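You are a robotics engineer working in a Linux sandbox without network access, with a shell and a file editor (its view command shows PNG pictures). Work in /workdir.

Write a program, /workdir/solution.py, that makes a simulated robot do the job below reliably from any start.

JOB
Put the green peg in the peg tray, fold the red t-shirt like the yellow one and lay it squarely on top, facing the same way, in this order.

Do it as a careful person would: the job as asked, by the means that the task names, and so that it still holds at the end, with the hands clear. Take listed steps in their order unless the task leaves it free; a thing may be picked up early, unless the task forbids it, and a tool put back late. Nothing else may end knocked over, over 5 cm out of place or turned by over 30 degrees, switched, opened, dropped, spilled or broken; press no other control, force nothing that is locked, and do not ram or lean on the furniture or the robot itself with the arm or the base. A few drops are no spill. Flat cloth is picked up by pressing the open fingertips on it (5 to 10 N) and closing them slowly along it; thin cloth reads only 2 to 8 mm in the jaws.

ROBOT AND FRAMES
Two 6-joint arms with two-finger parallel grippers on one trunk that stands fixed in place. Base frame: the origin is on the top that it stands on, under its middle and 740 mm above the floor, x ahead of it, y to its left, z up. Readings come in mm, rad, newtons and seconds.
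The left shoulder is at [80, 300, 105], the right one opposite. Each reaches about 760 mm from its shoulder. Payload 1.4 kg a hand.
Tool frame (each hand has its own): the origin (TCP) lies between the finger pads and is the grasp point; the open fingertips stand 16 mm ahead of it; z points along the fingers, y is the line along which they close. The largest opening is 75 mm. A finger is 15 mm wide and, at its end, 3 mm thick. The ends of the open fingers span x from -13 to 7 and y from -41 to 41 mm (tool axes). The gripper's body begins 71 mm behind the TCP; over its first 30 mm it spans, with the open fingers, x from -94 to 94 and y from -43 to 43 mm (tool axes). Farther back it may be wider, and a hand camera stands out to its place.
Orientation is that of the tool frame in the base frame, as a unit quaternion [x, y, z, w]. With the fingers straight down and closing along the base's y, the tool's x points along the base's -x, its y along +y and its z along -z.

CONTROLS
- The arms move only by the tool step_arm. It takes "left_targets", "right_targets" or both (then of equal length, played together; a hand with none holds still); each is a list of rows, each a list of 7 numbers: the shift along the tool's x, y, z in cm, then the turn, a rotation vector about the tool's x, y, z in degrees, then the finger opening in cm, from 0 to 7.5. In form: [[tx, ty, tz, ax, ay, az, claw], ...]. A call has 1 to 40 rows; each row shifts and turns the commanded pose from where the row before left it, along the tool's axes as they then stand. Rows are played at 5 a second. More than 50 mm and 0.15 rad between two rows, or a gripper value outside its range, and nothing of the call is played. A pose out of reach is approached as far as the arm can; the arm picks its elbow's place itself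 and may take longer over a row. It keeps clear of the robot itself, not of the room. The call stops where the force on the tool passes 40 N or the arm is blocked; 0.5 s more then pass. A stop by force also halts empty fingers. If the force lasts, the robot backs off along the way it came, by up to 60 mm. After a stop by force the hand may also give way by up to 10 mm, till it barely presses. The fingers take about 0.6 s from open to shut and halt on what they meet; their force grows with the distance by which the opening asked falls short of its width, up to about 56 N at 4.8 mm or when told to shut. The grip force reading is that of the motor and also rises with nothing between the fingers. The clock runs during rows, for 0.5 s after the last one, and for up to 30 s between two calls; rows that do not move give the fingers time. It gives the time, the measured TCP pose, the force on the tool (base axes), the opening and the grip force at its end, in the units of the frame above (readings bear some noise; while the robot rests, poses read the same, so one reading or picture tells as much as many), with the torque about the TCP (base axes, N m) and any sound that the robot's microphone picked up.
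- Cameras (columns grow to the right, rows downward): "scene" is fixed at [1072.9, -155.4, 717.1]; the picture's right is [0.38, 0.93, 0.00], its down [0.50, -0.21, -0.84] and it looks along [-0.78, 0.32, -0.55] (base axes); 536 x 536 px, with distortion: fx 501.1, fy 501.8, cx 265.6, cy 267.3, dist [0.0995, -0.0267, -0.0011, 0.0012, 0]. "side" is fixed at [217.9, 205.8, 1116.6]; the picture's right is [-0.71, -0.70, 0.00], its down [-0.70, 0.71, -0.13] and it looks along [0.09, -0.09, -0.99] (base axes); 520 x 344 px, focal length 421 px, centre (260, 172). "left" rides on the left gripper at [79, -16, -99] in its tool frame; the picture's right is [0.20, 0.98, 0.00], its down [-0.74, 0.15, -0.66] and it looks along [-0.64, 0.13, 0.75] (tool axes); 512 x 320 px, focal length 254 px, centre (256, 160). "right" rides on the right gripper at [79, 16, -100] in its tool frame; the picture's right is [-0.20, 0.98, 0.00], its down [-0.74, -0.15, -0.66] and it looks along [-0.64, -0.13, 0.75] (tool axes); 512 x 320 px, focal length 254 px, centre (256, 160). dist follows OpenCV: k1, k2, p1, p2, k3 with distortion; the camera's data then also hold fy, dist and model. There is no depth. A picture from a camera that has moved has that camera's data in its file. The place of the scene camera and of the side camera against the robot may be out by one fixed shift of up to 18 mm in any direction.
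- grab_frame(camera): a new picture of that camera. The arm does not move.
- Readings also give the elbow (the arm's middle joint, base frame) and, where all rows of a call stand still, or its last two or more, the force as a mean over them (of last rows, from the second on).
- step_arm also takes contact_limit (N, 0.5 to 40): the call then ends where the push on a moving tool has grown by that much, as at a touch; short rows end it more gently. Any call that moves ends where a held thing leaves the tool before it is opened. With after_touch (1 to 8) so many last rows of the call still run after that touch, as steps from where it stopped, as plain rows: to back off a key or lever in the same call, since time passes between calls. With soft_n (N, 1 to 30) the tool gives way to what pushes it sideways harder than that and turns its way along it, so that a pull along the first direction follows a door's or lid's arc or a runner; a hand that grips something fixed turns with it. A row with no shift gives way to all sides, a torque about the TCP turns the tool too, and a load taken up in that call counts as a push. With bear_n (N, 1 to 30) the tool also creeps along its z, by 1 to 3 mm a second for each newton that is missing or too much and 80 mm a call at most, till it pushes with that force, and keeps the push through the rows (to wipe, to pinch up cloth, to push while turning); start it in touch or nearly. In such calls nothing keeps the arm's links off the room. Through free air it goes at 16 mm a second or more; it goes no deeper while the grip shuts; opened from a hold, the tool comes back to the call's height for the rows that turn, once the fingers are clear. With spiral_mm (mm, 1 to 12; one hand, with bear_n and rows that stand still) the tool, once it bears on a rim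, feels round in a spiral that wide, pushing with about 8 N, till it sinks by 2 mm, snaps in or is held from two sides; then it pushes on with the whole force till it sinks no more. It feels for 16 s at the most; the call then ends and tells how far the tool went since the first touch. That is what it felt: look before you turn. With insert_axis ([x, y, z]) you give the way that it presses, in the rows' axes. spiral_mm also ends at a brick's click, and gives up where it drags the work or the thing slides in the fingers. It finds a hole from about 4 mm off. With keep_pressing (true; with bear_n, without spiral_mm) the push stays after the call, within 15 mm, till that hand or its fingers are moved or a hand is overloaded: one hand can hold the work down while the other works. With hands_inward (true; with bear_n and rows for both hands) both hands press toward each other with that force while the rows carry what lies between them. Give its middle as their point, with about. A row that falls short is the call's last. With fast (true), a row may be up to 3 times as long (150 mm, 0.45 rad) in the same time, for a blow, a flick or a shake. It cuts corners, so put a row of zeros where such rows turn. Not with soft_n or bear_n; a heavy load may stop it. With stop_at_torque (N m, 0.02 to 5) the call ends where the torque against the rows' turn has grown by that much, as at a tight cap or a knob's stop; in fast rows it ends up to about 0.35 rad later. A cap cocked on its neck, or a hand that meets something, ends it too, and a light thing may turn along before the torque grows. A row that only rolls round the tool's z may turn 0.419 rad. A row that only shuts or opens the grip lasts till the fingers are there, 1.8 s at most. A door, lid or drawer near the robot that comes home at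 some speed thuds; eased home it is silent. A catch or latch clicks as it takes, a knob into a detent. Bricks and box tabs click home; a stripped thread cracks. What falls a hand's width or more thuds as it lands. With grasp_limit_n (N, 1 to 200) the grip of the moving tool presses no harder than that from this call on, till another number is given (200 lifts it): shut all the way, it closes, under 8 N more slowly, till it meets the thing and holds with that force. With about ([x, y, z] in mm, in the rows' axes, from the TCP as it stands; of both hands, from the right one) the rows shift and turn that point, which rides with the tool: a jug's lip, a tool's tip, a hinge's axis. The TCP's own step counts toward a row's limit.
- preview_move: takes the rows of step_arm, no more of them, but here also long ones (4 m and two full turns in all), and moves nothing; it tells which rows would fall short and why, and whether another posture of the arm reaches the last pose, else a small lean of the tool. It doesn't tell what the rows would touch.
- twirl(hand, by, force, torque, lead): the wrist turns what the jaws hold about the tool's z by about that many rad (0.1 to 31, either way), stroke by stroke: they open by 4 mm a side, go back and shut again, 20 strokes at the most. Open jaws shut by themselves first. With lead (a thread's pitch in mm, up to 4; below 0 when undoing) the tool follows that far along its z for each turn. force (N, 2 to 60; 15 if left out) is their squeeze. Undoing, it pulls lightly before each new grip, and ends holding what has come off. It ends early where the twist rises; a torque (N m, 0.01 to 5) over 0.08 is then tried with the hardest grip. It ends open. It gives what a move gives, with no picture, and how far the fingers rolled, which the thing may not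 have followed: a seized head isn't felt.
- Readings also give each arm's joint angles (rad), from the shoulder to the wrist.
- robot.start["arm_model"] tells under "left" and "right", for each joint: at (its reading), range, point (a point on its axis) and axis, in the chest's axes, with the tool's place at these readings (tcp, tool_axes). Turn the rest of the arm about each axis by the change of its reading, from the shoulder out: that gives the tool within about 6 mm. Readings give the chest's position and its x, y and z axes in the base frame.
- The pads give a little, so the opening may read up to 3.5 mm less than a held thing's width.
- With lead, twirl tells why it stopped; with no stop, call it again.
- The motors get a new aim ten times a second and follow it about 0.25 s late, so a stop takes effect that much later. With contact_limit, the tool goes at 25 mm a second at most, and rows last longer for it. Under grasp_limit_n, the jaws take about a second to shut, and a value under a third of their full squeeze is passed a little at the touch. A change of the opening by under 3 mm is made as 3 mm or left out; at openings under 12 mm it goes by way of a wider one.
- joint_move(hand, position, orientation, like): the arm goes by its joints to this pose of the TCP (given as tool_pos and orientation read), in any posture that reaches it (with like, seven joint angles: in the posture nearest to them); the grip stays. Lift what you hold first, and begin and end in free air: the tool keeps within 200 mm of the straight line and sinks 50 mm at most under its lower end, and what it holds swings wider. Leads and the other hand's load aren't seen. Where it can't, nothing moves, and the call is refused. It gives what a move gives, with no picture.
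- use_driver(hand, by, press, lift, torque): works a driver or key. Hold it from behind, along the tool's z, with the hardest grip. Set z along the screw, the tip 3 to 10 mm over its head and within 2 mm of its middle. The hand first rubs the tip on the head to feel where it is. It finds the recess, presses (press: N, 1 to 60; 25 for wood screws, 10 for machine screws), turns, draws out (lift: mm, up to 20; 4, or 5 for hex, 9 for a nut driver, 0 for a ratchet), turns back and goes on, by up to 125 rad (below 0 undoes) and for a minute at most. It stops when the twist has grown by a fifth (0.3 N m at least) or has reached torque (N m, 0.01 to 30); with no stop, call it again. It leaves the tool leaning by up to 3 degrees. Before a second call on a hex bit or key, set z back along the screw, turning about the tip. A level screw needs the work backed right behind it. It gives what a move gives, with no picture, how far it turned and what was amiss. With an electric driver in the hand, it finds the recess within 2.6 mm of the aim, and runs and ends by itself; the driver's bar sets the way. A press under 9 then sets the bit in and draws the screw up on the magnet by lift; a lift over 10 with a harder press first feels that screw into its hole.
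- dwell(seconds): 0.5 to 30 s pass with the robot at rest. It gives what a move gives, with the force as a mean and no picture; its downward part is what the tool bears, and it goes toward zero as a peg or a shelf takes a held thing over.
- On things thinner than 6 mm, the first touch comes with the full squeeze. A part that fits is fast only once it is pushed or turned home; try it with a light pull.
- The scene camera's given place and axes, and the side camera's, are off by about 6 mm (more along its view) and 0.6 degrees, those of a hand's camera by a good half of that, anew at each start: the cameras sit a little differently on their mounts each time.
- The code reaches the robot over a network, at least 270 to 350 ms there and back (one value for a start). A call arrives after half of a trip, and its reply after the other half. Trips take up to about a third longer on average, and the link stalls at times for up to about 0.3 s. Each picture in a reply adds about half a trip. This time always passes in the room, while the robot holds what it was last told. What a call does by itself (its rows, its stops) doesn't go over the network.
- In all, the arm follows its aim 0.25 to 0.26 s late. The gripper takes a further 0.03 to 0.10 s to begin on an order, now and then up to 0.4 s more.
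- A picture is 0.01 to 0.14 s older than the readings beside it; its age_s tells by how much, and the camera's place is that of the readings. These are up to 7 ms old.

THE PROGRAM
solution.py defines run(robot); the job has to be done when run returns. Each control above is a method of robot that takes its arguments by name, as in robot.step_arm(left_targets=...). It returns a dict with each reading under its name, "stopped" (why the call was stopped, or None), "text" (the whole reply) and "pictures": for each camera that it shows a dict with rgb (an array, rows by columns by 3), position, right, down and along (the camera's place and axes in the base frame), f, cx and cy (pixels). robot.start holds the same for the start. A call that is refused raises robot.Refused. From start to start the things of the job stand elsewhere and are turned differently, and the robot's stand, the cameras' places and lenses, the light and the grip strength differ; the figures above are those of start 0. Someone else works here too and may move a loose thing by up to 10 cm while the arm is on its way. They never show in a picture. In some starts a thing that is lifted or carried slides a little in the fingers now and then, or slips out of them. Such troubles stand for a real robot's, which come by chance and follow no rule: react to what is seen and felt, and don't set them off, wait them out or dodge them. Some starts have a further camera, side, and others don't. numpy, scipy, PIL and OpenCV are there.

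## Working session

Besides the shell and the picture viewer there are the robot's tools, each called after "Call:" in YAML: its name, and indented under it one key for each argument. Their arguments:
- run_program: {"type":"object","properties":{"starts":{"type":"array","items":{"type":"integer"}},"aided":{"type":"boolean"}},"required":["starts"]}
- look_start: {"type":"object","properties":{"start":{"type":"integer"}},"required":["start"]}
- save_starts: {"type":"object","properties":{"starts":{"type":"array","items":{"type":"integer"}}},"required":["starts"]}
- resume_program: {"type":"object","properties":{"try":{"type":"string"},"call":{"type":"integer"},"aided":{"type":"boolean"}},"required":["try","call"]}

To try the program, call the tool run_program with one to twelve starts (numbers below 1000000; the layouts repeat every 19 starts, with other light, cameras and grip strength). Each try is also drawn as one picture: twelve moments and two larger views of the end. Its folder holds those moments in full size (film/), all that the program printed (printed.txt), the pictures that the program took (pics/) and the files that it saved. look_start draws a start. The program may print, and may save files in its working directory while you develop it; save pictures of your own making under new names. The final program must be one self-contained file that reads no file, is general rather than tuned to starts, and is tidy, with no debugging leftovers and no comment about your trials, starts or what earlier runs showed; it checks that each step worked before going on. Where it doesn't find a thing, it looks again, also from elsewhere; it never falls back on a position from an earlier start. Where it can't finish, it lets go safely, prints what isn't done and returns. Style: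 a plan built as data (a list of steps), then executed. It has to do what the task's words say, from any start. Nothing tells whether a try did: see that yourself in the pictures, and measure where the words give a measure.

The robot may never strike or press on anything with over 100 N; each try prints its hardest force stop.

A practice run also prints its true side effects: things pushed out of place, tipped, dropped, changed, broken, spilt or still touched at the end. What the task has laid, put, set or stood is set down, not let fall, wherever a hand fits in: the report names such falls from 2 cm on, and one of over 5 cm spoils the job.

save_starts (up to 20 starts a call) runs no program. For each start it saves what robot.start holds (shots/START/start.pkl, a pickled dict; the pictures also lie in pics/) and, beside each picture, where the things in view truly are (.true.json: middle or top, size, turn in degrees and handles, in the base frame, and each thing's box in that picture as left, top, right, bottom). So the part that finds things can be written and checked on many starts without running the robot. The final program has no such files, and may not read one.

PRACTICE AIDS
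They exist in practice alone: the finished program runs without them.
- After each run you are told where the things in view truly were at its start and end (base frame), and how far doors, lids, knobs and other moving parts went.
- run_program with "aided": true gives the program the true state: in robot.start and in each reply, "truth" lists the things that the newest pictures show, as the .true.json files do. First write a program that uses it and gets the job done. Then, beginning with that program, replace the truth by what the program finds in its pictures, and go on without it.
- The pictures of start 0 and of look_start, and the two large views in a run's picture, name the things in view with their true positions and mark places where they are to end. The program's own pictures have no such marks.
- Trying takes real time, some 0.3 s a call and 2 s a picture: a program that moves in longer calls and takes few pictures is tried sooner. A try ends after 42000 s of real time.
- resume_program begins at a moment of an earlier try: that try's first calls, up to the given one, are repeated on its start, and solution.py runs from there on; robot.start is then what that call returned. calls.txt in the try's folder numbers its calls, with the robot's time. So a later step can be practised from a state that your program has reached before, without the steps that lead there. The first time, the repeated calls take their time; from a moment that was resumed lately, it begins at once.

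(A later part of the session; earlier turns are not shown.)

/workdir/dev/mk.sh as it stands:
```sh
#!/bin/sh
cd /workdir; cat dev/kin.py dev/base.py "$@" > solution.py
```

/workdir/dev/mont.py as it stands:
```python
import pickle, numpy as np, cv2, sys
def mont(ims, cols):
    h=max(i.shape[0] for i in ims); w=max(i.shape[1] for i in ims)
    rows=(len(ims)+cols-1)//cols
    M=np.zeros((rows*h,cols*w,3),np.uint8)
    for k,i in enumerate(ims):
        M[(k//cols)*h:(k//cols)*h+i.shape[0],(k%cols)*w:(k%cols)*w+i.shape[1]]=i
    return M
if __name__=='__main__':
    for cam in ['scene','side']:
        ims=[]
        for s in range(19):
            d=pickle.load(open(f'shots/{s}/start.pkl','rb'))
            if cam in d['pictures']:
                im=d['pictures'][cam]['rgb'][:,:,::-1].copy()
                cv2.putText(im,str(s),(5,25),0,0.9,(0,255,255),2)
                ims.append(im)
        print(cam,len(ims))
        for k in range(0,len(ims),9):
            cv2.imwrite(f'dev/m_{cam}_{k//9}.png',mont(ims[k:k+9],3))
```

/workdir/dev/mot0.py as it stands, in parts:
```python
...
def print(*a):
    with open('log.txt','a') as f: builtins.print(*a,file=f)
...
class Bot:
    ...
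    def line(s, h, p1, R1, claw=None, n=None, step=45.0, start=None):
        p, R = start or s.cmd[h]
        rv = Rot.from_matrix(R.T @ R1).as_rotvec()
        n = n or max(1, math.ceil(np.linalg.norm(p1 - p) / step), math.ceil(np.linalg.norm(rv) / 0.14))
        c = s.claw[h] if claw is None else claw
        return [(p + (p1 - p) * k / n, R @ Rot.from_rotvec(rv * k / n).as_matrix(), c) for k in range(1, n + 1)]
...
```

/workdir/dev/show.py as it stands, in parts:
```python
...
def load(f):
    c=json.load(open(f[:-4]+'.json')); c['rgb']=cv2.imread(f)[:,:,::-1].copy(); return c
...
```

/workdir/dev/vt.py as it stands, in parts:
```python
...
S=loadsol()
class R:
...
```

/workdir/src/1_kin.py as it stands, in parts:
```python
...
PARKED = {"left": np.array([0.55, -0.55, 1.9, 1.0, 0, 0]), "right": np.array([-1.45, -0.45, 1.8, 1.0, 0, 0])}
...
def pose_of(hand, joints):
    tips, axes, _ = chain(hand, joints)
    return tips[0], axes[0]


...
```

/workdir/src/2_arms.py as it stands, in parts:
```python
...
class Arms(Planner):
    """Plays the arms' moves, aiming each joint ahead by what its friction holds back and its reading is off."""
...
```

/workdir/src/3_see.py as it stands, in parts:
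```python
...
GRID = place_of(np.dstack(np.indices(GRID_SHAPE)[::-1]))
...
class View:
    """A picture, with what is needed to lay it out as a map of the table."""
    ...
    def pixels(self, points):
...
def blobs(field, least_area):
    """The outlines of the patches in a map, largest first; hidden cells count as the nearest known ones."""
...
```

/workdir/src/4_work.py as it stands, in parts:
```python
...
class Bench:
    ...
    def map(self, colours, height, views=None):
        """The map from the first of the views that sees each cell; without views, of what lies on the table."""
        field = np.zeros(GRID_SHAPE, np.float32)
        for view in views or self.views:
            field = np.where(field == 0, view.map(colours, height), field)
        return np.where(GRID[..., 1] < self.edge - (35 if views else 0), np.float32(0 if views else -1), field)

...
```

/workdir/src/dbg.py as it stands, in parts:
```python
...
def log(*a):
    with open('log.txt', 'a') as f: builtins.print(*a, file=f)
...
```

View /workdir/dev/o.png

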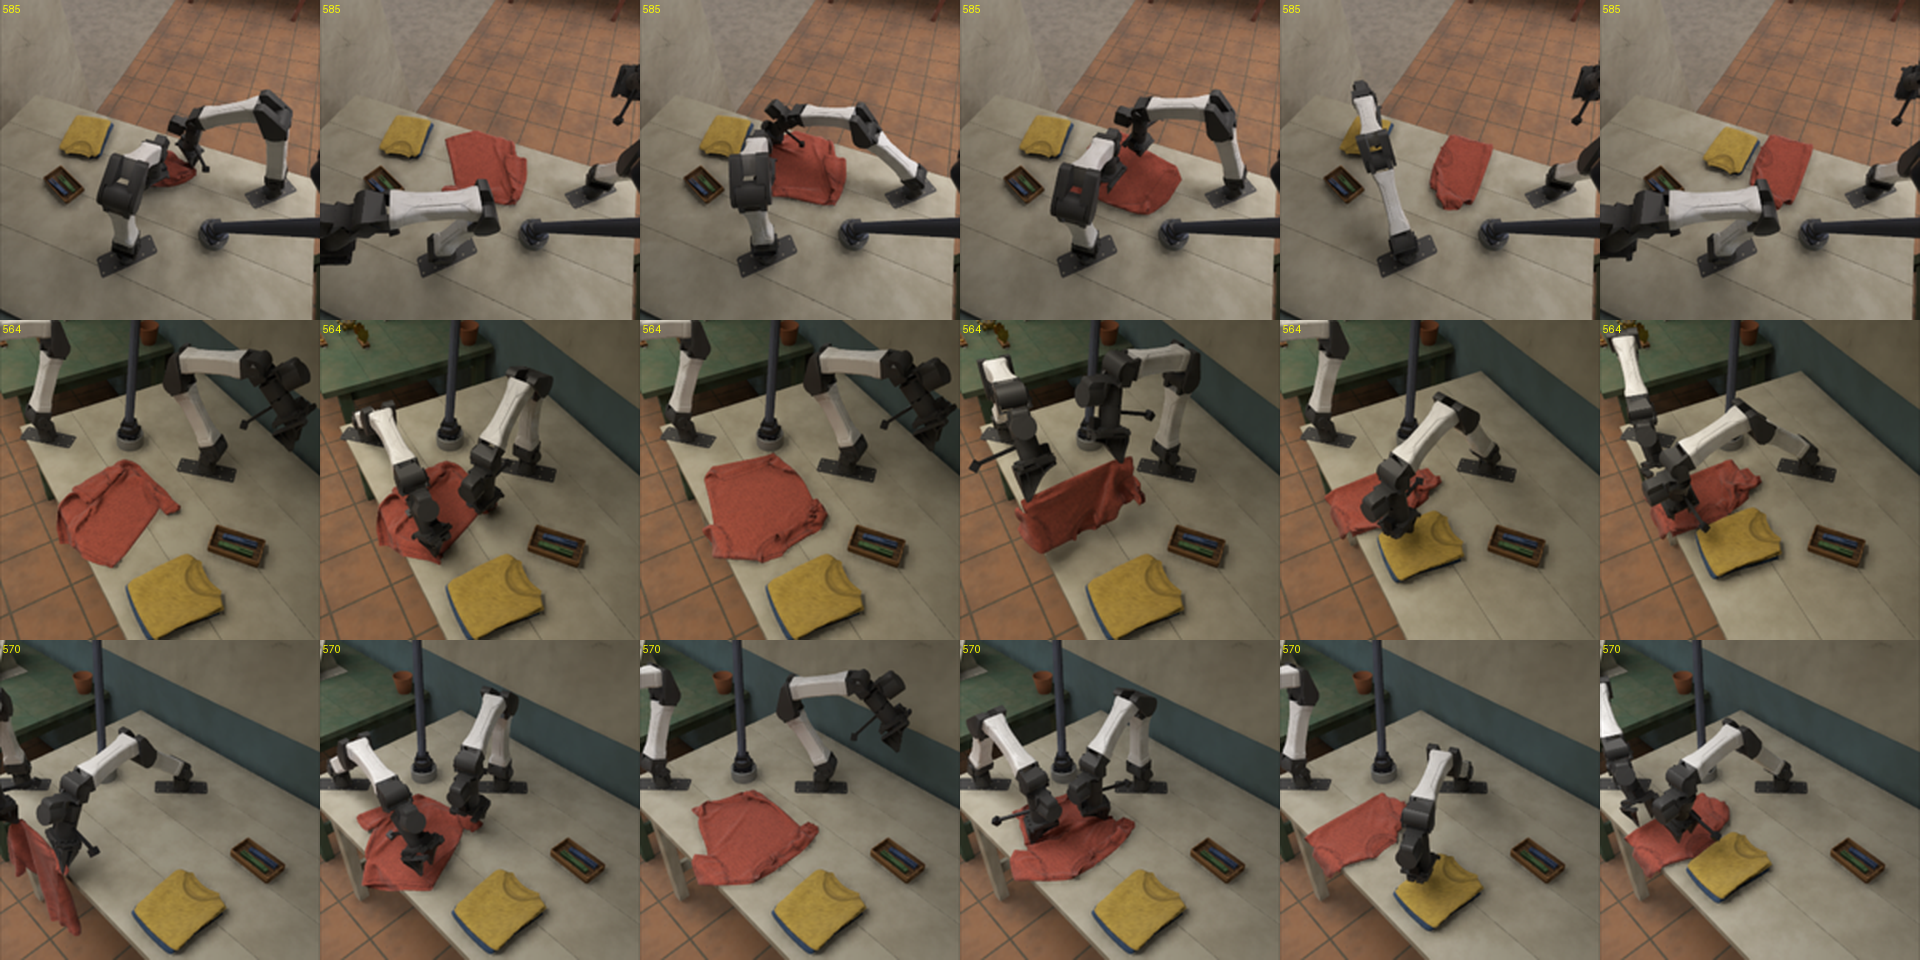

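```bash
cd /workdir; cat > dev/t50.py <<'EOF'
import glob,re,numpy as np,math
V=lambda s:np.array([float(x) for x in s.split()])
rows=[]
for d in sorted(glob.glob('runs/02[0-6]_*')+glob.glob('runs/033_*')):
    try: t=open(d+'/log.txt').read()
    except: continue
    if '== lay_on_pile' not in t: continue
    lie=re.findall(r'lie (\d+) (-?\d+) \[(.*?)\]',t[:t.index('== lay_on_pile')])[-1]
    l=t[t.index('== lay_on_pile'):]
    try:
        near=V(re.search(r'collar \[(.*?)\]',l)[1]); m=re.search(r"pinch \{'right': \(array\(\[(.*?)\]\), (-?\d+)\), 'left': \(array\(\[(.*?)\]",l)
        r,le=V(m[1].replace(',',' ')),V(m[3].replace(',',' '))
    except Exception as e: continue
    up=(le-r)/np.linalg.norm(le-r)
    tr=re.findall(r'truth (\[\[.*?\]\]) neck (\[.*?\]) open ([\d.]+) top ([\d.]+)',t[:t.index('== fold_in_half')])
    c,n,op,top=tr[-1] if tr else ('[]','[]',0,0); c=np.array(eval(c)); n=np.array(eval(n))
    true=np.linalg.norm(n[:2]-c[:2,:2].mean(0)) if len(c) else 0
    tr2=re.findall(r'truth (\[\[.*?\]\]) neck (\[.*?\]) open ([\d.]+) top ([\d.]+)',t)
    rows.append((int(lie[0]),d[5:],lie[1],round((near-r)@up+22),round(math.degrees(math.atan2(up[1],up[0]))),round(true),op,top,tr2[-1][3] if tr2 else 0))
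for r in sorted(rows): print(*r)
EOF
python3 dev/t50.py
```

```text
391 021_start121 -12 219 2 356 0.83 31.0 80.0
392 021_start115 -13 219 -6 365 0.8 33.0 77.0
394 022_start140 -8 219 -2 359 0.82 27.0 73.0
395 020_start106 -16 224 -4 355 0.79 33.0 77.0
403 024_start136 -12 219 -2 372 0.82 39.0 75.0
404 022_start134 -20 219 -3 359 0.83 30.0 86.0
404 026_start255 -8 219 1 362 0.78 28.0 82.0
404 026_start258 -15 219 -4 380 0.81 30.0 79.0
406 033_start421 -14 219 0 390 0.86 26.0 79.0
407 021_start120 -14 219 0 391 0.8 31.0 77.0
408 021_start131 -19 219 0 331 0.74 37.0 80.0
410 022_start157 -11 219 0 366 0.79 31.0 83.0
412 021_start118 -11 219 -3 370 0.79 36.0 81.0
412 021_start130 -7 219 5 350 0.82 41.0 73.0
417 022_start136 -8 219 2 359 0.82 28.0 86.0
419 024_start195 -12 219 0 381 0.8 44.0 97.0
422 020_start102 -10 224 -4 372 0.82 32.0 75.0
422 021_start116 -12 219 0 371 0.82 26.0 75.0
423 026_start254 -8 219 1 358 0.82 30.0 79.0
423 033_start422 -12 219 2 373 0.82 33.0 83.0
423 033_start424 -14 219 -2 390 0.82 28.0 77.0
424 022_start144 -17 219 -3 377 0.85 27.0 79.0
425 026_start271 -13 219 -1 380 0.83 34.0 67.0
426 022_start137 -14 219 -3 385 0.84 25.0 80.0
426 024_start125 -13 219 -5 390 0.88 28.0 56.0
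426 026_start253 -16 219 -1 396 0.84 30.0 78.0
426 026_start263 -9 219 0 375 0.84 31.0 73.0
426 033_start426 -14 219 -1 386 0.84 27.0 76.0
427 020_start97 -11 224 -2 397 0.86 33.0 73.0
427 021_start119 -6 219 2 384 0.8 25.0 88.0
427 022_start139 -13 219 -1 410 0.85 35.0 74.0
427 022_start141 -9 219 1 397 0.83 27.0 79.0
427 026_start247 -27 219 0 395 0.85 34.0 76.0
427 026_start251 -16 219 -1 380 0.83 29.0 74.0
427 033_start433 -12 219 -4 381 0.83 32.0 75.0
428 021_start126 -12 219 0 375 0.83 27.0 77.0
428 022_start142 -12 219 -5 400 0.87 30.0 79.0
428 024_start100 -10 219 -2 390 0.81 29.0 85.0
428 024_start119 -9 219 -1 401 0.85 39.0 89.0
428 024_start176 -19 219 -3 384 0.82 25.0 74.0
428 026_start256 -11 219 -3 383 0.83 27.0 81.0
428 033_start429 -13 219 -2 383 0.84 29.0 83.0
428 033_start432 -13 219 -2 385 0.8 35.0 80.0
429 020_start105 -15 224 -2 362 0.81 26.0 80.0
429 020_start109 -17 224 -6 383 0.85 28.0 85.0
429 020_start98 -12 224 -3 379 0.83 30.0 78.0
429 024_start138 -14 219 -2 387 0.81 39.0 78.0
429 024_start174 -7 219 -1 398 0.88 31.0 71.0
429 024_start214 -18 219 -3 390 0.85 30.0 77.0
429 033_start431 -10 219 0 396 0.84 27.0 76.0
429 033_start434 -15 219 1 383 0.86 28.0 77.0
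430 020_start101 -10 224 -3 395 0.83 30.0 76.0
430 020_start95 -11 224 2 371 0.82 26.0 81.0
430 024_start233 -11 219 4 381 0.8 27.0 81.0
431 022_start138 -12 219 0 387 0.82 26.0 79.0
431 024_start103 -6 219 2 390 0.83 32.0 80.0
431 026_start250 -12 219 1 395 0.83 25.0 75.0
432 021_start129 -14 219 0 400 0.85 34.0 78.0
432 033_start423 -14 219 0 389 0.84 30.0 76.0
433 020_start113 -10 224 -2 399 0.86 31.0 77.0
433 021_start125 -14 219 -6 397 0.83 25.0 77.0
433 022_start131 -11 219 -2 396 0.85 32.0 76.0
433 026_start248 -8 219 -1 392 0.85 26.0 76.0
433 033_start435 -12 219 -2 377 0.83 28.0 75.0
434 020_start100 -13 224 -1 383 0.83 29.0 97.0
435 022_start146 -7 219 4 392 0.85 28.0 78.0
436 021_start127 -11 219 0 386 0.84 27.0 81.0
436 026_start252 -17 219 -2 398 0.85 27.0 79.0
437 020_start104 -12 224 -2 380 0.85 28.0 81.0
437 024_start127 -9 219 0 378 0.84 28.0 74.0
441 020_start103 -15 224 -1 403 0.85 36.0 72.0
```

Call:
save_starts:
  starts: [583,567,585,576]

```text
shots/583: start.pkl, pics/000_scene.true.json, pics/000_right.true.json, pics/000_left.true.json, pics/000_side.true.json
shots/567: start.pkl, pics/000_scene.true.json, pics/000_right.true.json, pics/000_left.true.json, pics/000_side.true.json
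shots/585: start.pkl, pics/000_scene.true.json, pics/000_right.true.json, pics/000_left.true.json, pics/000_side.true.json
shots/576: start.pkl, pics/000_scene.true.json, pics/000_right.true.json, pics/000_left.true.json, pics/000_side.true.json
```

```bash
cd /workdir; cat dev/rep.py; cat > dev/t51.py <<'EOF'
import sys,pickle; sys.path.insert(0,'/workdir/dev')
from rep import *
ims=[]
for run,frames in (('043_start583',(4,5,6,9)),('042_start567',(4,6,7,8))):
    st=pickle.load(open('/workdir/shots/%s/start.pkl'%run[-3:],'rb')); arms=S.Arms(R(st)); pic=dict(st['pictures']['scene'])
    film=cv2.imread(f'/workdir/runs/{run}/film.png')
    for i in frames:
        t=film[200*(i//4):200*(i//4)+200,320*(i%4)+60:320*(i%4)+260]
        t=cv2.resize(t,pic['rgb'].shape[1::-1],interpolation=cv2.INTER_LANCZOS4)
        v=S.View('scene',pic,arms)
        Y,X=np.meshgrid(np.arange(40,-440,-1.),np.arange(0,600,1.),indexing='ij')
        im=cv2.remap(t,v.pixels(np.dstack([X,Y,X*0+4])),None,cv2.INTER_CUBIC)
        im=np.uint8(np.clip(im*1.5,0,255))
        for u in range(0,600,100): cv2.line(im,(u,0),(u,8),(0,255,255),1)
        for w in range(0,-440,-100): cv2.line(im,(0,40-w),(8,40-w),(0,255,255),1)
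        ims.append(im)
cv2.imwrite('/workdir/dev/o.png',np.vstack([np.hstack(ims[k:k+2]) for k in range(0,8,2)]))
EOF
python3 dev/t51.py
```

```text
"""rebuild the Views of a run: states(run,start) -> [(tag,cam,n,reading,picture,shift,whites,edge,truth)]"""
import sys,pickle,glob,numpy as np,cv2,math
sys.path.insert(0,'/workdir/dev')
from vt import S,R,paint
from show import snaps,load
from mont import mont
def states(run,s):
    d=f'/workdir/runs/{run}_start{s}'; out=[]; f=open(d+'/states.pkl','rb')
    for tag,got,truth in snaps(d):
        try: rec=pickle.load(f); t,cam,n,reading,shift,whites,edge=rec[:7]
        except EOFError: break
        out.append(dict(tag=t,cam=cam,n=n,reading=reading,pic=load(got[cam]),shift=shift,whites=whites,edge=edge,truth=truth,file=got[cam],offsets=rec[7] if len(rec)>7 else None))
    return out
def view(x,own=False):
    a=S.Arms(R(x['reading']))
    if x.get('offsets'): a.offsets=x['offsets']
    return S.View(x['cam'],x['pic'],a,x['whites'][x['cam']],x['shift'])
```

View /workdir/dev/o.png

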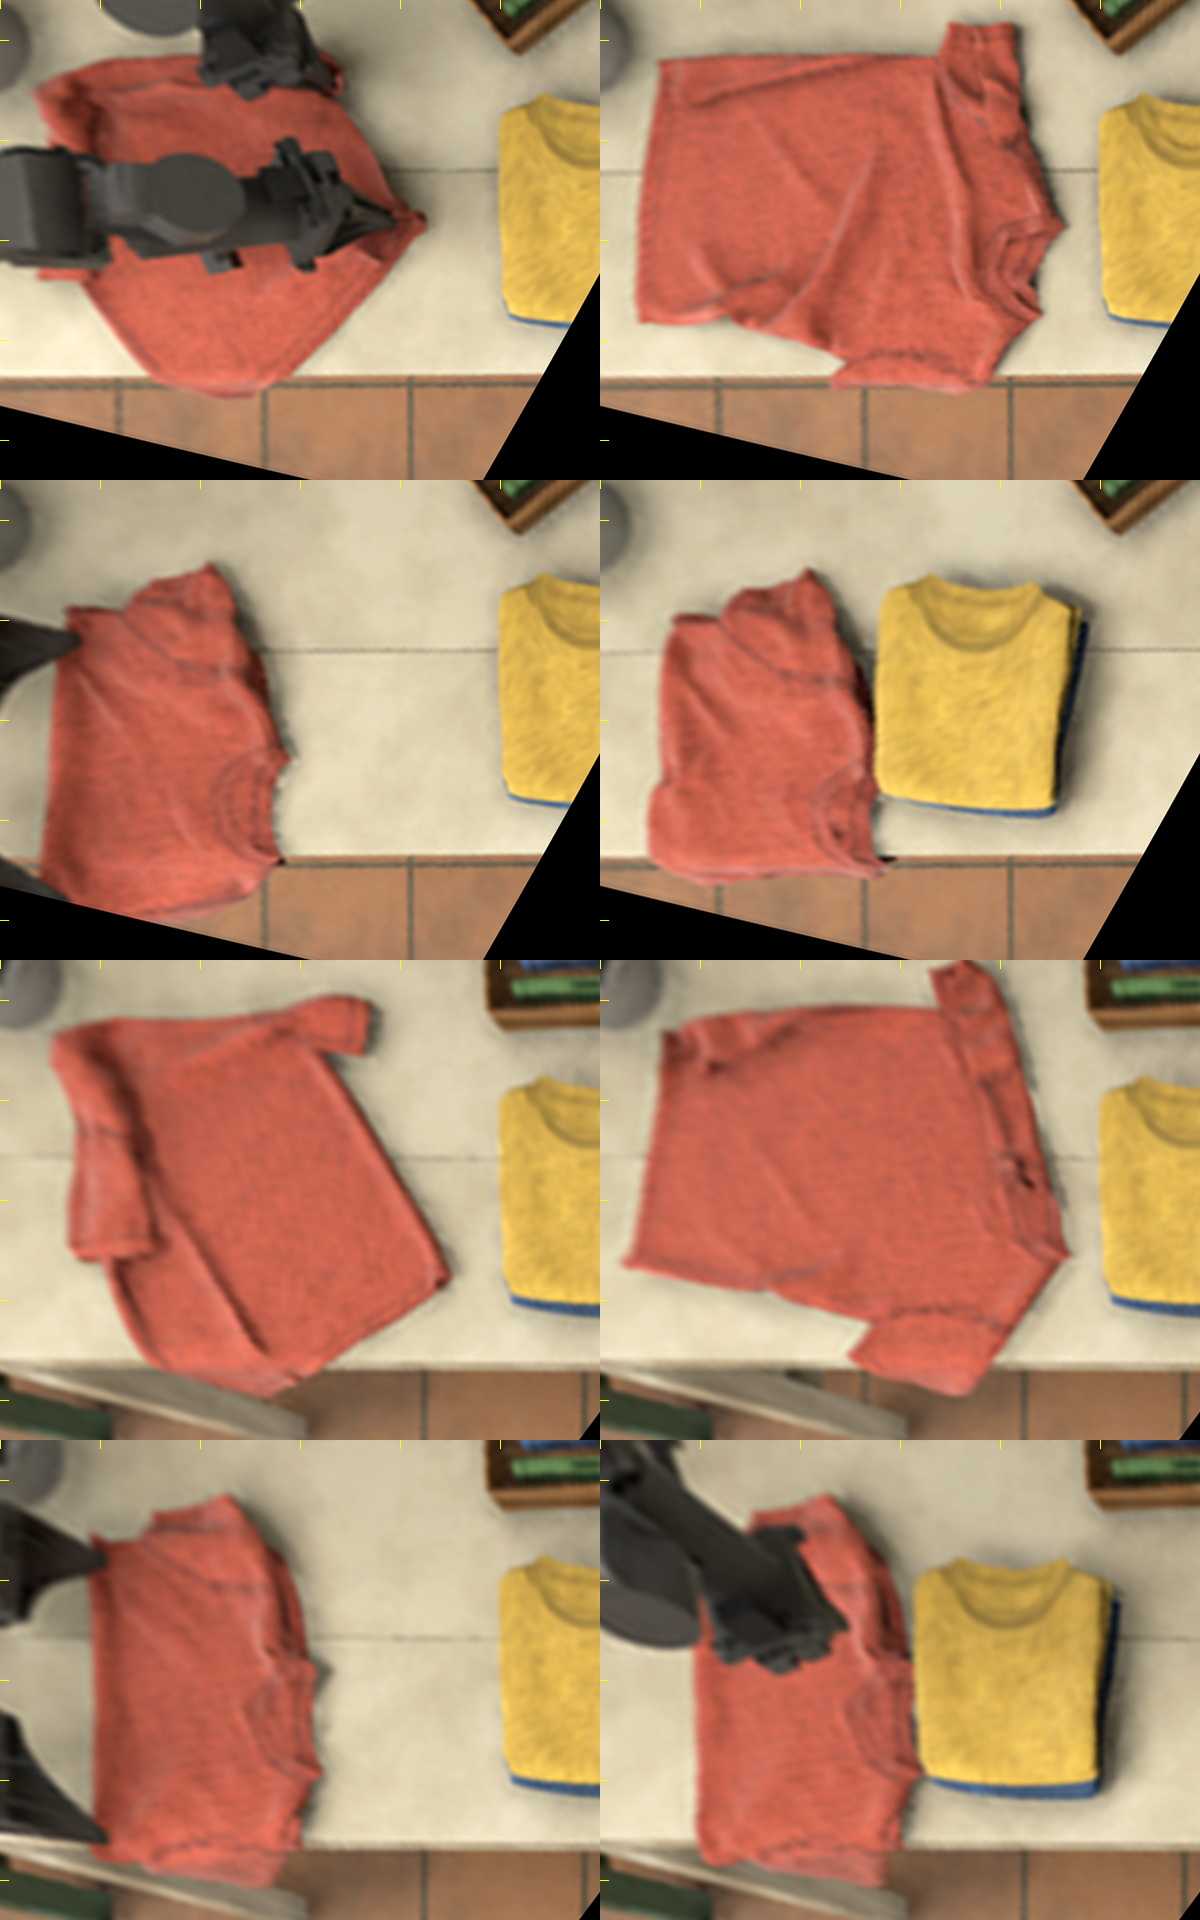

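```bash
cd /workdir; for d in runs/02[0-6]_* runs/03[23458]_* runs/04[23]_*; do s=${d##*start}; [ -f $d/film.png ] && [ ! -d shots/$s ] && echo $s; done | sort -un | tr '\n' ' '
```

```text
95 97 98 101 102 104 105 106 109 113 115 116 118 120 121 126 129 130 131 134 137 139 140 141 142 144 146 157 247 248 250 251 252 253 254 255 256 258 263 271 400 401 402 403 404 405 406 407 408 409 410 411 421 422 423 424 426 429 431 432 433 434 435 436 497 499 502 505 507 508 509 510 511 512 513 521 532 533 534 535 536 537 538 539 540 541 542 543 551 552 553 554 555 556 557 558 559 560 561 562 563 564 565 566 568 569 570 571 572 573 574 575 577 578 579 580 581 582 584 586 
```

Call:
save_starts:
  starts: [400,401,402,403,404,405,406,407,408,409,410,411,497,499,502,505,507,508,509,510]

```text
shots/400: start.pkl, pics/000_scene.true.json, pics/000_right.true.json, pics/000_left.true.json, pics/000_side.true.json
shots/401: start.pkl, pics/000_scene.true.json, pics/000_right.true.json, pics/000_left.true.json, pics/000_side.true.json
shots/402: start.pkl, pics/000_scene.true.json, pics/000_right.true.json, pics/000_left.true.json, pics/000_side.true.json
shots/403: start.pkl, pics/000_scene.true.json, pics/000_right.true.json, pics/000_left.true.json, pics/000_side.true.json
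shots/404: start.pkl, pics/000_scene.true.json, pics/000_right.true.json, pics/000_left.true.json, pics/000_side.true.json
shots/405: start.pkl, pics/000_scene.true.json, pics/000_right.true.json, pics/000_left.true.json, pics/000_side.true.json
shots/406: start.pkl, pics/000_scene.true.json, pics/000_right.true.json, pics/000_left.true.json, pics/000_side.true.json
shots/407: start.pkl, pics/000_scene.true.json, pics/000_right.true.json, pics/000_left.true.json, pics/000_side.true.json
shots/408: start.pkl, pics/000_scene.true.json, pics/000_right.true.json, pics/000_left.true.json, pics/000_side.true.json
shots/409: start.pkl, pics/000_scene.true.json, pics/000_right.true.json, pics/000_left.true.json, pics/000_side.true.json
shots/410: start.pkl, pics/000_scene.true.json, pics/000_right.true.json, pics/000_left.true.json, pics/000_side.true.json
shots/411: start.pkl, pics/000_scene.true.json, pics/000_right.true.json, pics/000_left.true.json, pics/000_side.true.json
shots/497: start.pkl, pics/000_scene.true.json, pics/000_right.true.json, pics/000_left.true.json, pics/000_side.true.json
shots/499: start.pkl, pics/000_scene.true.json, pics/000_right.true.json, pics/000_left.true.json, pics/000_side.true.json
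shots/502: start.pkl, pics/000_scene.true.json, pics/000_right.true.json, pics/000_left.true.json, pics/000_side.true.json
shots/505: start.pkl, pics/000_scene.true.json, pics/000_right.true.json, pics/000_left.true.json, pics/000_side.true.json
shots/507: start.pkl, pics/000_scene.true.json, pics/000_right.true.json, pics/000_left.true.json, pics/000_side.true.json
shots/508: start.pkl, pics/000_scene.true.json, pics/000_right.true.json, pics/000_left.true.json, pics/000_side.true.json
shots/509: start.pkl, pics/000_scene.true.json, pics/000_right.true.json, pics/000_left.true.json, pics/000_side.true.json
shots/510: start.pkl, pics/000_scene.true.json, pics/000_right.true.json, pics/000_left.true.json, pics/000_side.true.json
```

Call:
save_starts:
  starts: [511,512,513,521,551,552,553,554,555,556,557,558,559,560,561,562,563,564,565,566]

```text
shots/511: start.pkl, pics/000_scene.true.json, pics/000_right.true.json, pics/000_left.true.json, pics/000_side.true.json
shots/512: start.pkl, pics/000_scene.true.json, pics/000_right.true.json, pics/000_left.true.json, pics/000_side.true.json
shots/513: start.pkl, pics/000_scene.true.json, pics/000_right.true.json, pics/000_left.true.json, pics/000_side.true.json
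shots/521: start.pkl, pics/000_scene.true.json, pics/000_right.true.json, pics/000_left.true.json, pics/000_side.true.json
shots/551: start.pkl, pics/000_scene.true.json, pics/000_right.true.json, pics/000_left.true.json, pics/000_side.true.json
shots/552: start.pkl, pics/000_scene.true.json, pics/000_right.true.json, pics/000_left.true.json, pics/000_side.true.json
shots/553: start.pkl, pics/000_scene.true.json, pics/000_right.true.json, pics/000_left.true.json, pics/000_side.true.json
shots/554: start.pkl, pics/000_scene.true.json, pics/000_right.true.json, pics/000_left.true.json, pics/000_side.true.json
shots/555: start.pkl, pics/000_scene.true.json, pics/000_right.true.json, pics/000_left.true.json, pics/000_side.true.json
shots/556: start.pkl, pics/000_scene.true.json, pics/000_right.true.json, pics/000_left.true.json, pics/000_side.true.json
shots/557: start.pkl, pics/000_scene.true.json, pics/000_right.true.json, pics/000_left.true.json, pics/000_side.true.json
shots/558: start.pkl, pics/000_scene.true.json, pics/000_right.true.json, pics/000_left.true.json, pics/000_side.true.json
shots/559: start.pkl, pics/000_scene.true.json, pics/000_right.true.json, pics/000_left.true.json, pics/000_side.true.json
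shots/560: start.pkl, pics/000_scene.true.json, pics/000_right.true.json, pics/000_left.true.json, pics/000_side.true.json
shots/561: start.pkl, pics/000_scene.true.json, pics/000_right.true.json, pics/000_left.true.json, pics/000_side.true.json
shots/562: start.pkl, pics/000_scene.true.json, pics/000_right.true.json, pics/000_left.true.json, pics/000_side.true.json
shots/563: start.pkl, pics/000_scene.true.json, pics/000_right.true.json, pics/000_left.true.json, pics/000_side.true.json
shots/564: start.pkl, pics/000_scene.true.json, pics/000_right.true.json, pics/000_left.true.json, pics/000_side.true.json
shots/565: start.pkl, pics/000_scene.true.json, pics/000_right.true.json, pics/000_left.true.json, pics/000_side.true.json
shots/566: start.pkl, pics/000_scene.true.json, pics/000_right.true.json, pics/000_left.true.json, pics/000_side.true.json
```

Call:
save_starts:
  starts: [568,569,570,571,572,573,574,575,577,578,579,580,581,582,584,586]

```text
shots/568: start.pkl, pics/000_scene.true.json, pics/000_right.true.json, pics/000_left.true.json, pics/000_side.true.json
shots/569: start.pkl, pics/000_scene.true.json, pics/000_right.true.json, pics/000_left.true.json, pics/000_side.true.json
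shots/570: start.pkl, pics/000_scene.true.json, pics/000_right.true.json, pics/000_left.true.json, pics/000_side.true.json
shots/571: start.pkl, pics/000_scene.true.json, pics/000_right.true.json, pics/000_left.true.json, pics/000_side.true.json
shots/572: start.pkl, pics/000_scene.true.json, pics/000_right.true.json, pics/000_left.true.json, pics/000_side.true.json
shots/573: start.pkl, pics/000_scene.true.json, pics/000_right.true.json, pics/000_left.true.json, pics/000_side.true.json
shots/574: start.pkl, pics/000_scene.true.json, pics/000_right.true.json, pics/000_left.true.json, pics/000_side.true.json
shots/575: start.pkl, pics/000_scene.true.json, pics/000_right.true.json, pics/000_left.true.json, pics/000_side.true.json
shots/577: start.pkl, pics/000_scene.true.json, pics/000_right.true.json, pics/000_left.true.json, pics/000_side.true.json
shots/578: start.pkl, pics/000_scene.true.json, pics/000_right.true.json, pics/000_left.true.json, pics/000_side.true.json
shots/579: start.pkl, pics/000_scene.true.json, pics/000_right.true.json, pics/000_left.true.json, pics/000_side.true.json
shots/580: start.pkl, pics/000_scene.true.json, pics/000_right.true.json, pics/000_left.true.json, pics/000_side.true.json
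shots/581: start.pkl, pics/000_scene.true.json, pics/000_right.true.json, pics/000_left.true.json, pics/000_side.true.json
shots/582: start.pkl, pics/000_scene.true.json, pics/000_right.true.json, pics/000_left.true.json, pics/000_side.true.json
shots/584: start.pkl, pics/000_scene.true.json, pics/000_right.true.json, pics/000_left.true.json, pics/000_side.true.json
shots/586: start.pkl, pics/000_scene.true.json, pics/000_right.true.json, pics/000_left.true.json, pics/000_side.true.json
```

```bash
cd /workdir; cat > dev/t52.py <<'EOF'
"""library of film frames: which show the spread / halved shirt unoccluded"""
import sys,pickle,os; sys.path.insert(0,'/workdir/dev')
from rep import *
lib=[]
for run in sorted(glob.glob('/workdir/runs/03[248]_*')+glob.glob('/workdir/runs/04[23]_*')):
    s=run.split('start')[1]
    if not os.path.exists(f'/workdir/shots/{s}'): continue
    st=pickle.load(open(f'/workdir/shots/{s}/start.pkl','rb')); arms=S.Arms(R(st)); arms.posture=lambda hands=S.HANDS: S.PARKED
    arms.pose=lambda h:S.pose_of(h,S.PARKED[h])
    film=cv2.imread(run+'/film.png')[:,:,::-1]
    edge=-332 if int(s)%19 in (3,4,5,6,8,11,13) else -382
    for i in range(4,10):
        t=film[200*(i//4):200*(i//4)+200,320*(i%4)+60:320*(i%4)+260]
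        pic=dict(st['pictures']['scene'],rgb=cv2.resize(t,st['pictures']['scene']['rgb'].shape[1::-1],interpolation=cv2.INTER_LANCZOS4))
        v=S.View('scene',pic,arms); f=v.map(['red'],3); f=np.where(S.GRID[...,1]<edge,np.float32(-1),f)
        o=S.blobs(f,8000)
        if not o: continue
        Y,X=np.meshgrid(np.arange(40,-440,-1.),np.arange(0,600,1.),indexing='ij')
        im=cv2.remap(pic['rgb'][:,:,::-1].copy(),v.pixels(np.dstack([X,Y,X*0+4])),None,cv2.INTER_CUBIC)
        dark=(cv2.cvtColor(im,cv2.COLOR_BGR2HSV)[40:380,50:520,2]<0.42*np.percentile(im.max(2),90))&(im.max(2)[40:380,50:520]>0)
        im=np.uint8(np.clip(im*(215/np.percentile(im,90)),0,255))
        lib.append(dict(s=s,i=i,outline=o[0],area=cv2.contourArea(np.float32(o[0][:,:2])),im=cv2.imencode('.jpg',im)[1],edge=edge,dark=dark.sum(),ext=np.ptp(o[0][:,0])))
pickle.dump(lib,open('/workdir/dev/lib.pkl','wb'))
print([(x['s'],x['i'],round(x['area']/1000),round(x['ext']),x['dark']) for x in lib if x['ext']>400 and x['area']>95000])
EOF
python3 dev/t52.py
```

```text
[('401', 6, 125, 440, np.int64(2)), ('402', 4, 105, 448, np.int64(178)), ('403', 6, 118, 434, np.int64(23)), ('404', 4, 107, 412, np.int64(2078)), ('404', 6, 126, 462, np.int64(1372)), ('405', 4, 106, 402, np.int64(364)), ('405', 6, 127, 448, np.int64(376)), ('406', 4, 108, 420, np.int64(2288)), ('406', 6, 134, 474, np.int64(963)), ('407', 6, 117, 420, np.int64(23)), ('408', 4, 106, 406, np.int64(8)), ('408', 6, 131, 452, np.int64(504)), ('409', 4, 115, 432, np.int64(894)), ('409', 6, 131, 462, np.int64(645)), ('409', 7, 195, 444, np.int64(5519)), ('411', 6, 121, 438, np.int64(219)), ('497', 4, 113, 434, np.int64(211)), ('497', 6, 128, 450, np.int64(246)), ('502', 5, 100, 402, np.int64(955)), ('507', 6, 111, 418, np.int64(271)), ('508',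 6, 126, 440, np.int64(327)), ('510', 6, 129, 452, np.int64(1393)), ('511', 7, 129, 440, np.int64(1021)), ('512', 6, 125, 440, np.int64(50)), ('513', 6, 115, 406, np.int64(1421)), ('551', 4, 111, 424, np.int64(2689)), ('551', 6, 135, 474, np.int64(2508)), ('551', 7, 216, 494, np.int64(5995)), ('552', 4, 107, 402, np.int64(978)), ('552', 6, 131, 458, np.int64(87)), ('553', 6, 122, 438, np.int64(570)), ('554', 4, 110, 434, np.int64(629)), ('554', 6, 133, 444, np.int64(95)), ('554', 9, 150, 562, np.int64(2562)), ('555', 4, 100, 422, np.int64(525)), ('555', 6, 123, 456, np.int64(18)), ('556', 6, 126, 448, np.int64(472)), ('557', 6, 124, 438, np.int64(15)), ('558', 4, 109, 422, np.int64(2641)), ('558', 6, 127, 444, np.int64(155)), ('560', 4, 112, 428, np.int64(15)), ('560', 6, 120, 426, np.int64(0)), ('561', 6, 125, 446, np.int64(0)), ('562', 7, 129, 470, np.int64(258)), ('563', 5, 109, 426, np.int64(476)), ('564', 6, 125, 444, np.int64(1167)), ('565', 6, 115, 408, np.int64(348)), ('566', 5, 115, 412, np.int64(95)), ('567', 6, 126, 444, np.int64(341)), ('569', 4, 114, 406, np.int64(159)), ('569', 6, 107, 454, np.int64(30967)), ('570', 6, 115, 410, np.int64(482)), ('572', 6, 128, 460, np.int64(418)), ('573', 4, 107, 432, np.int64(91)), ('573', 6, 124, 444, np.int64(0)), ('575', 6, 118, 430, np.int64(397)), ('576', 4, 111, 448, np.int64(62)), ('576', 6, 123, 434, np.int64(122)), ('577', 6, 133, 470, np.int64(122)), ('579', 4, 104, 408, np.int64(508)), ('579', 6, 127, 432, np.int64(337)), ('581', 4, 104, 424, np.int64(135)), ('582', 4, 115, 416, np.int64(50)), ('582', 6, 130, 436, np.int64(72)), ('583', 5, 116, 428, np.int64(1067)), ('584', 4, 99, 404, np.int64(19103)), ('584', 6, 121, 434, np.int64(430)), ('586', 6, 123, 420, np.int64(2177))]
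```

```bash
cd /workdir; ls; wc -l src/*; cat src/mk.sh
```

```text
dev
pics
runs
shots
solution.py
src
start0
  215 src/1_kin.py
  196 src/2_arms.py
  248 src/3_see.py
  253 src/4_work.py
  440 src/5_job.py
   90 src/dbg.py
    2 src/mk.sh
    4 src/run.py
 1448 total
#!/bin/sh
cd /workdir; cat src/[0-9]_*.py "$@" > solution.py
```

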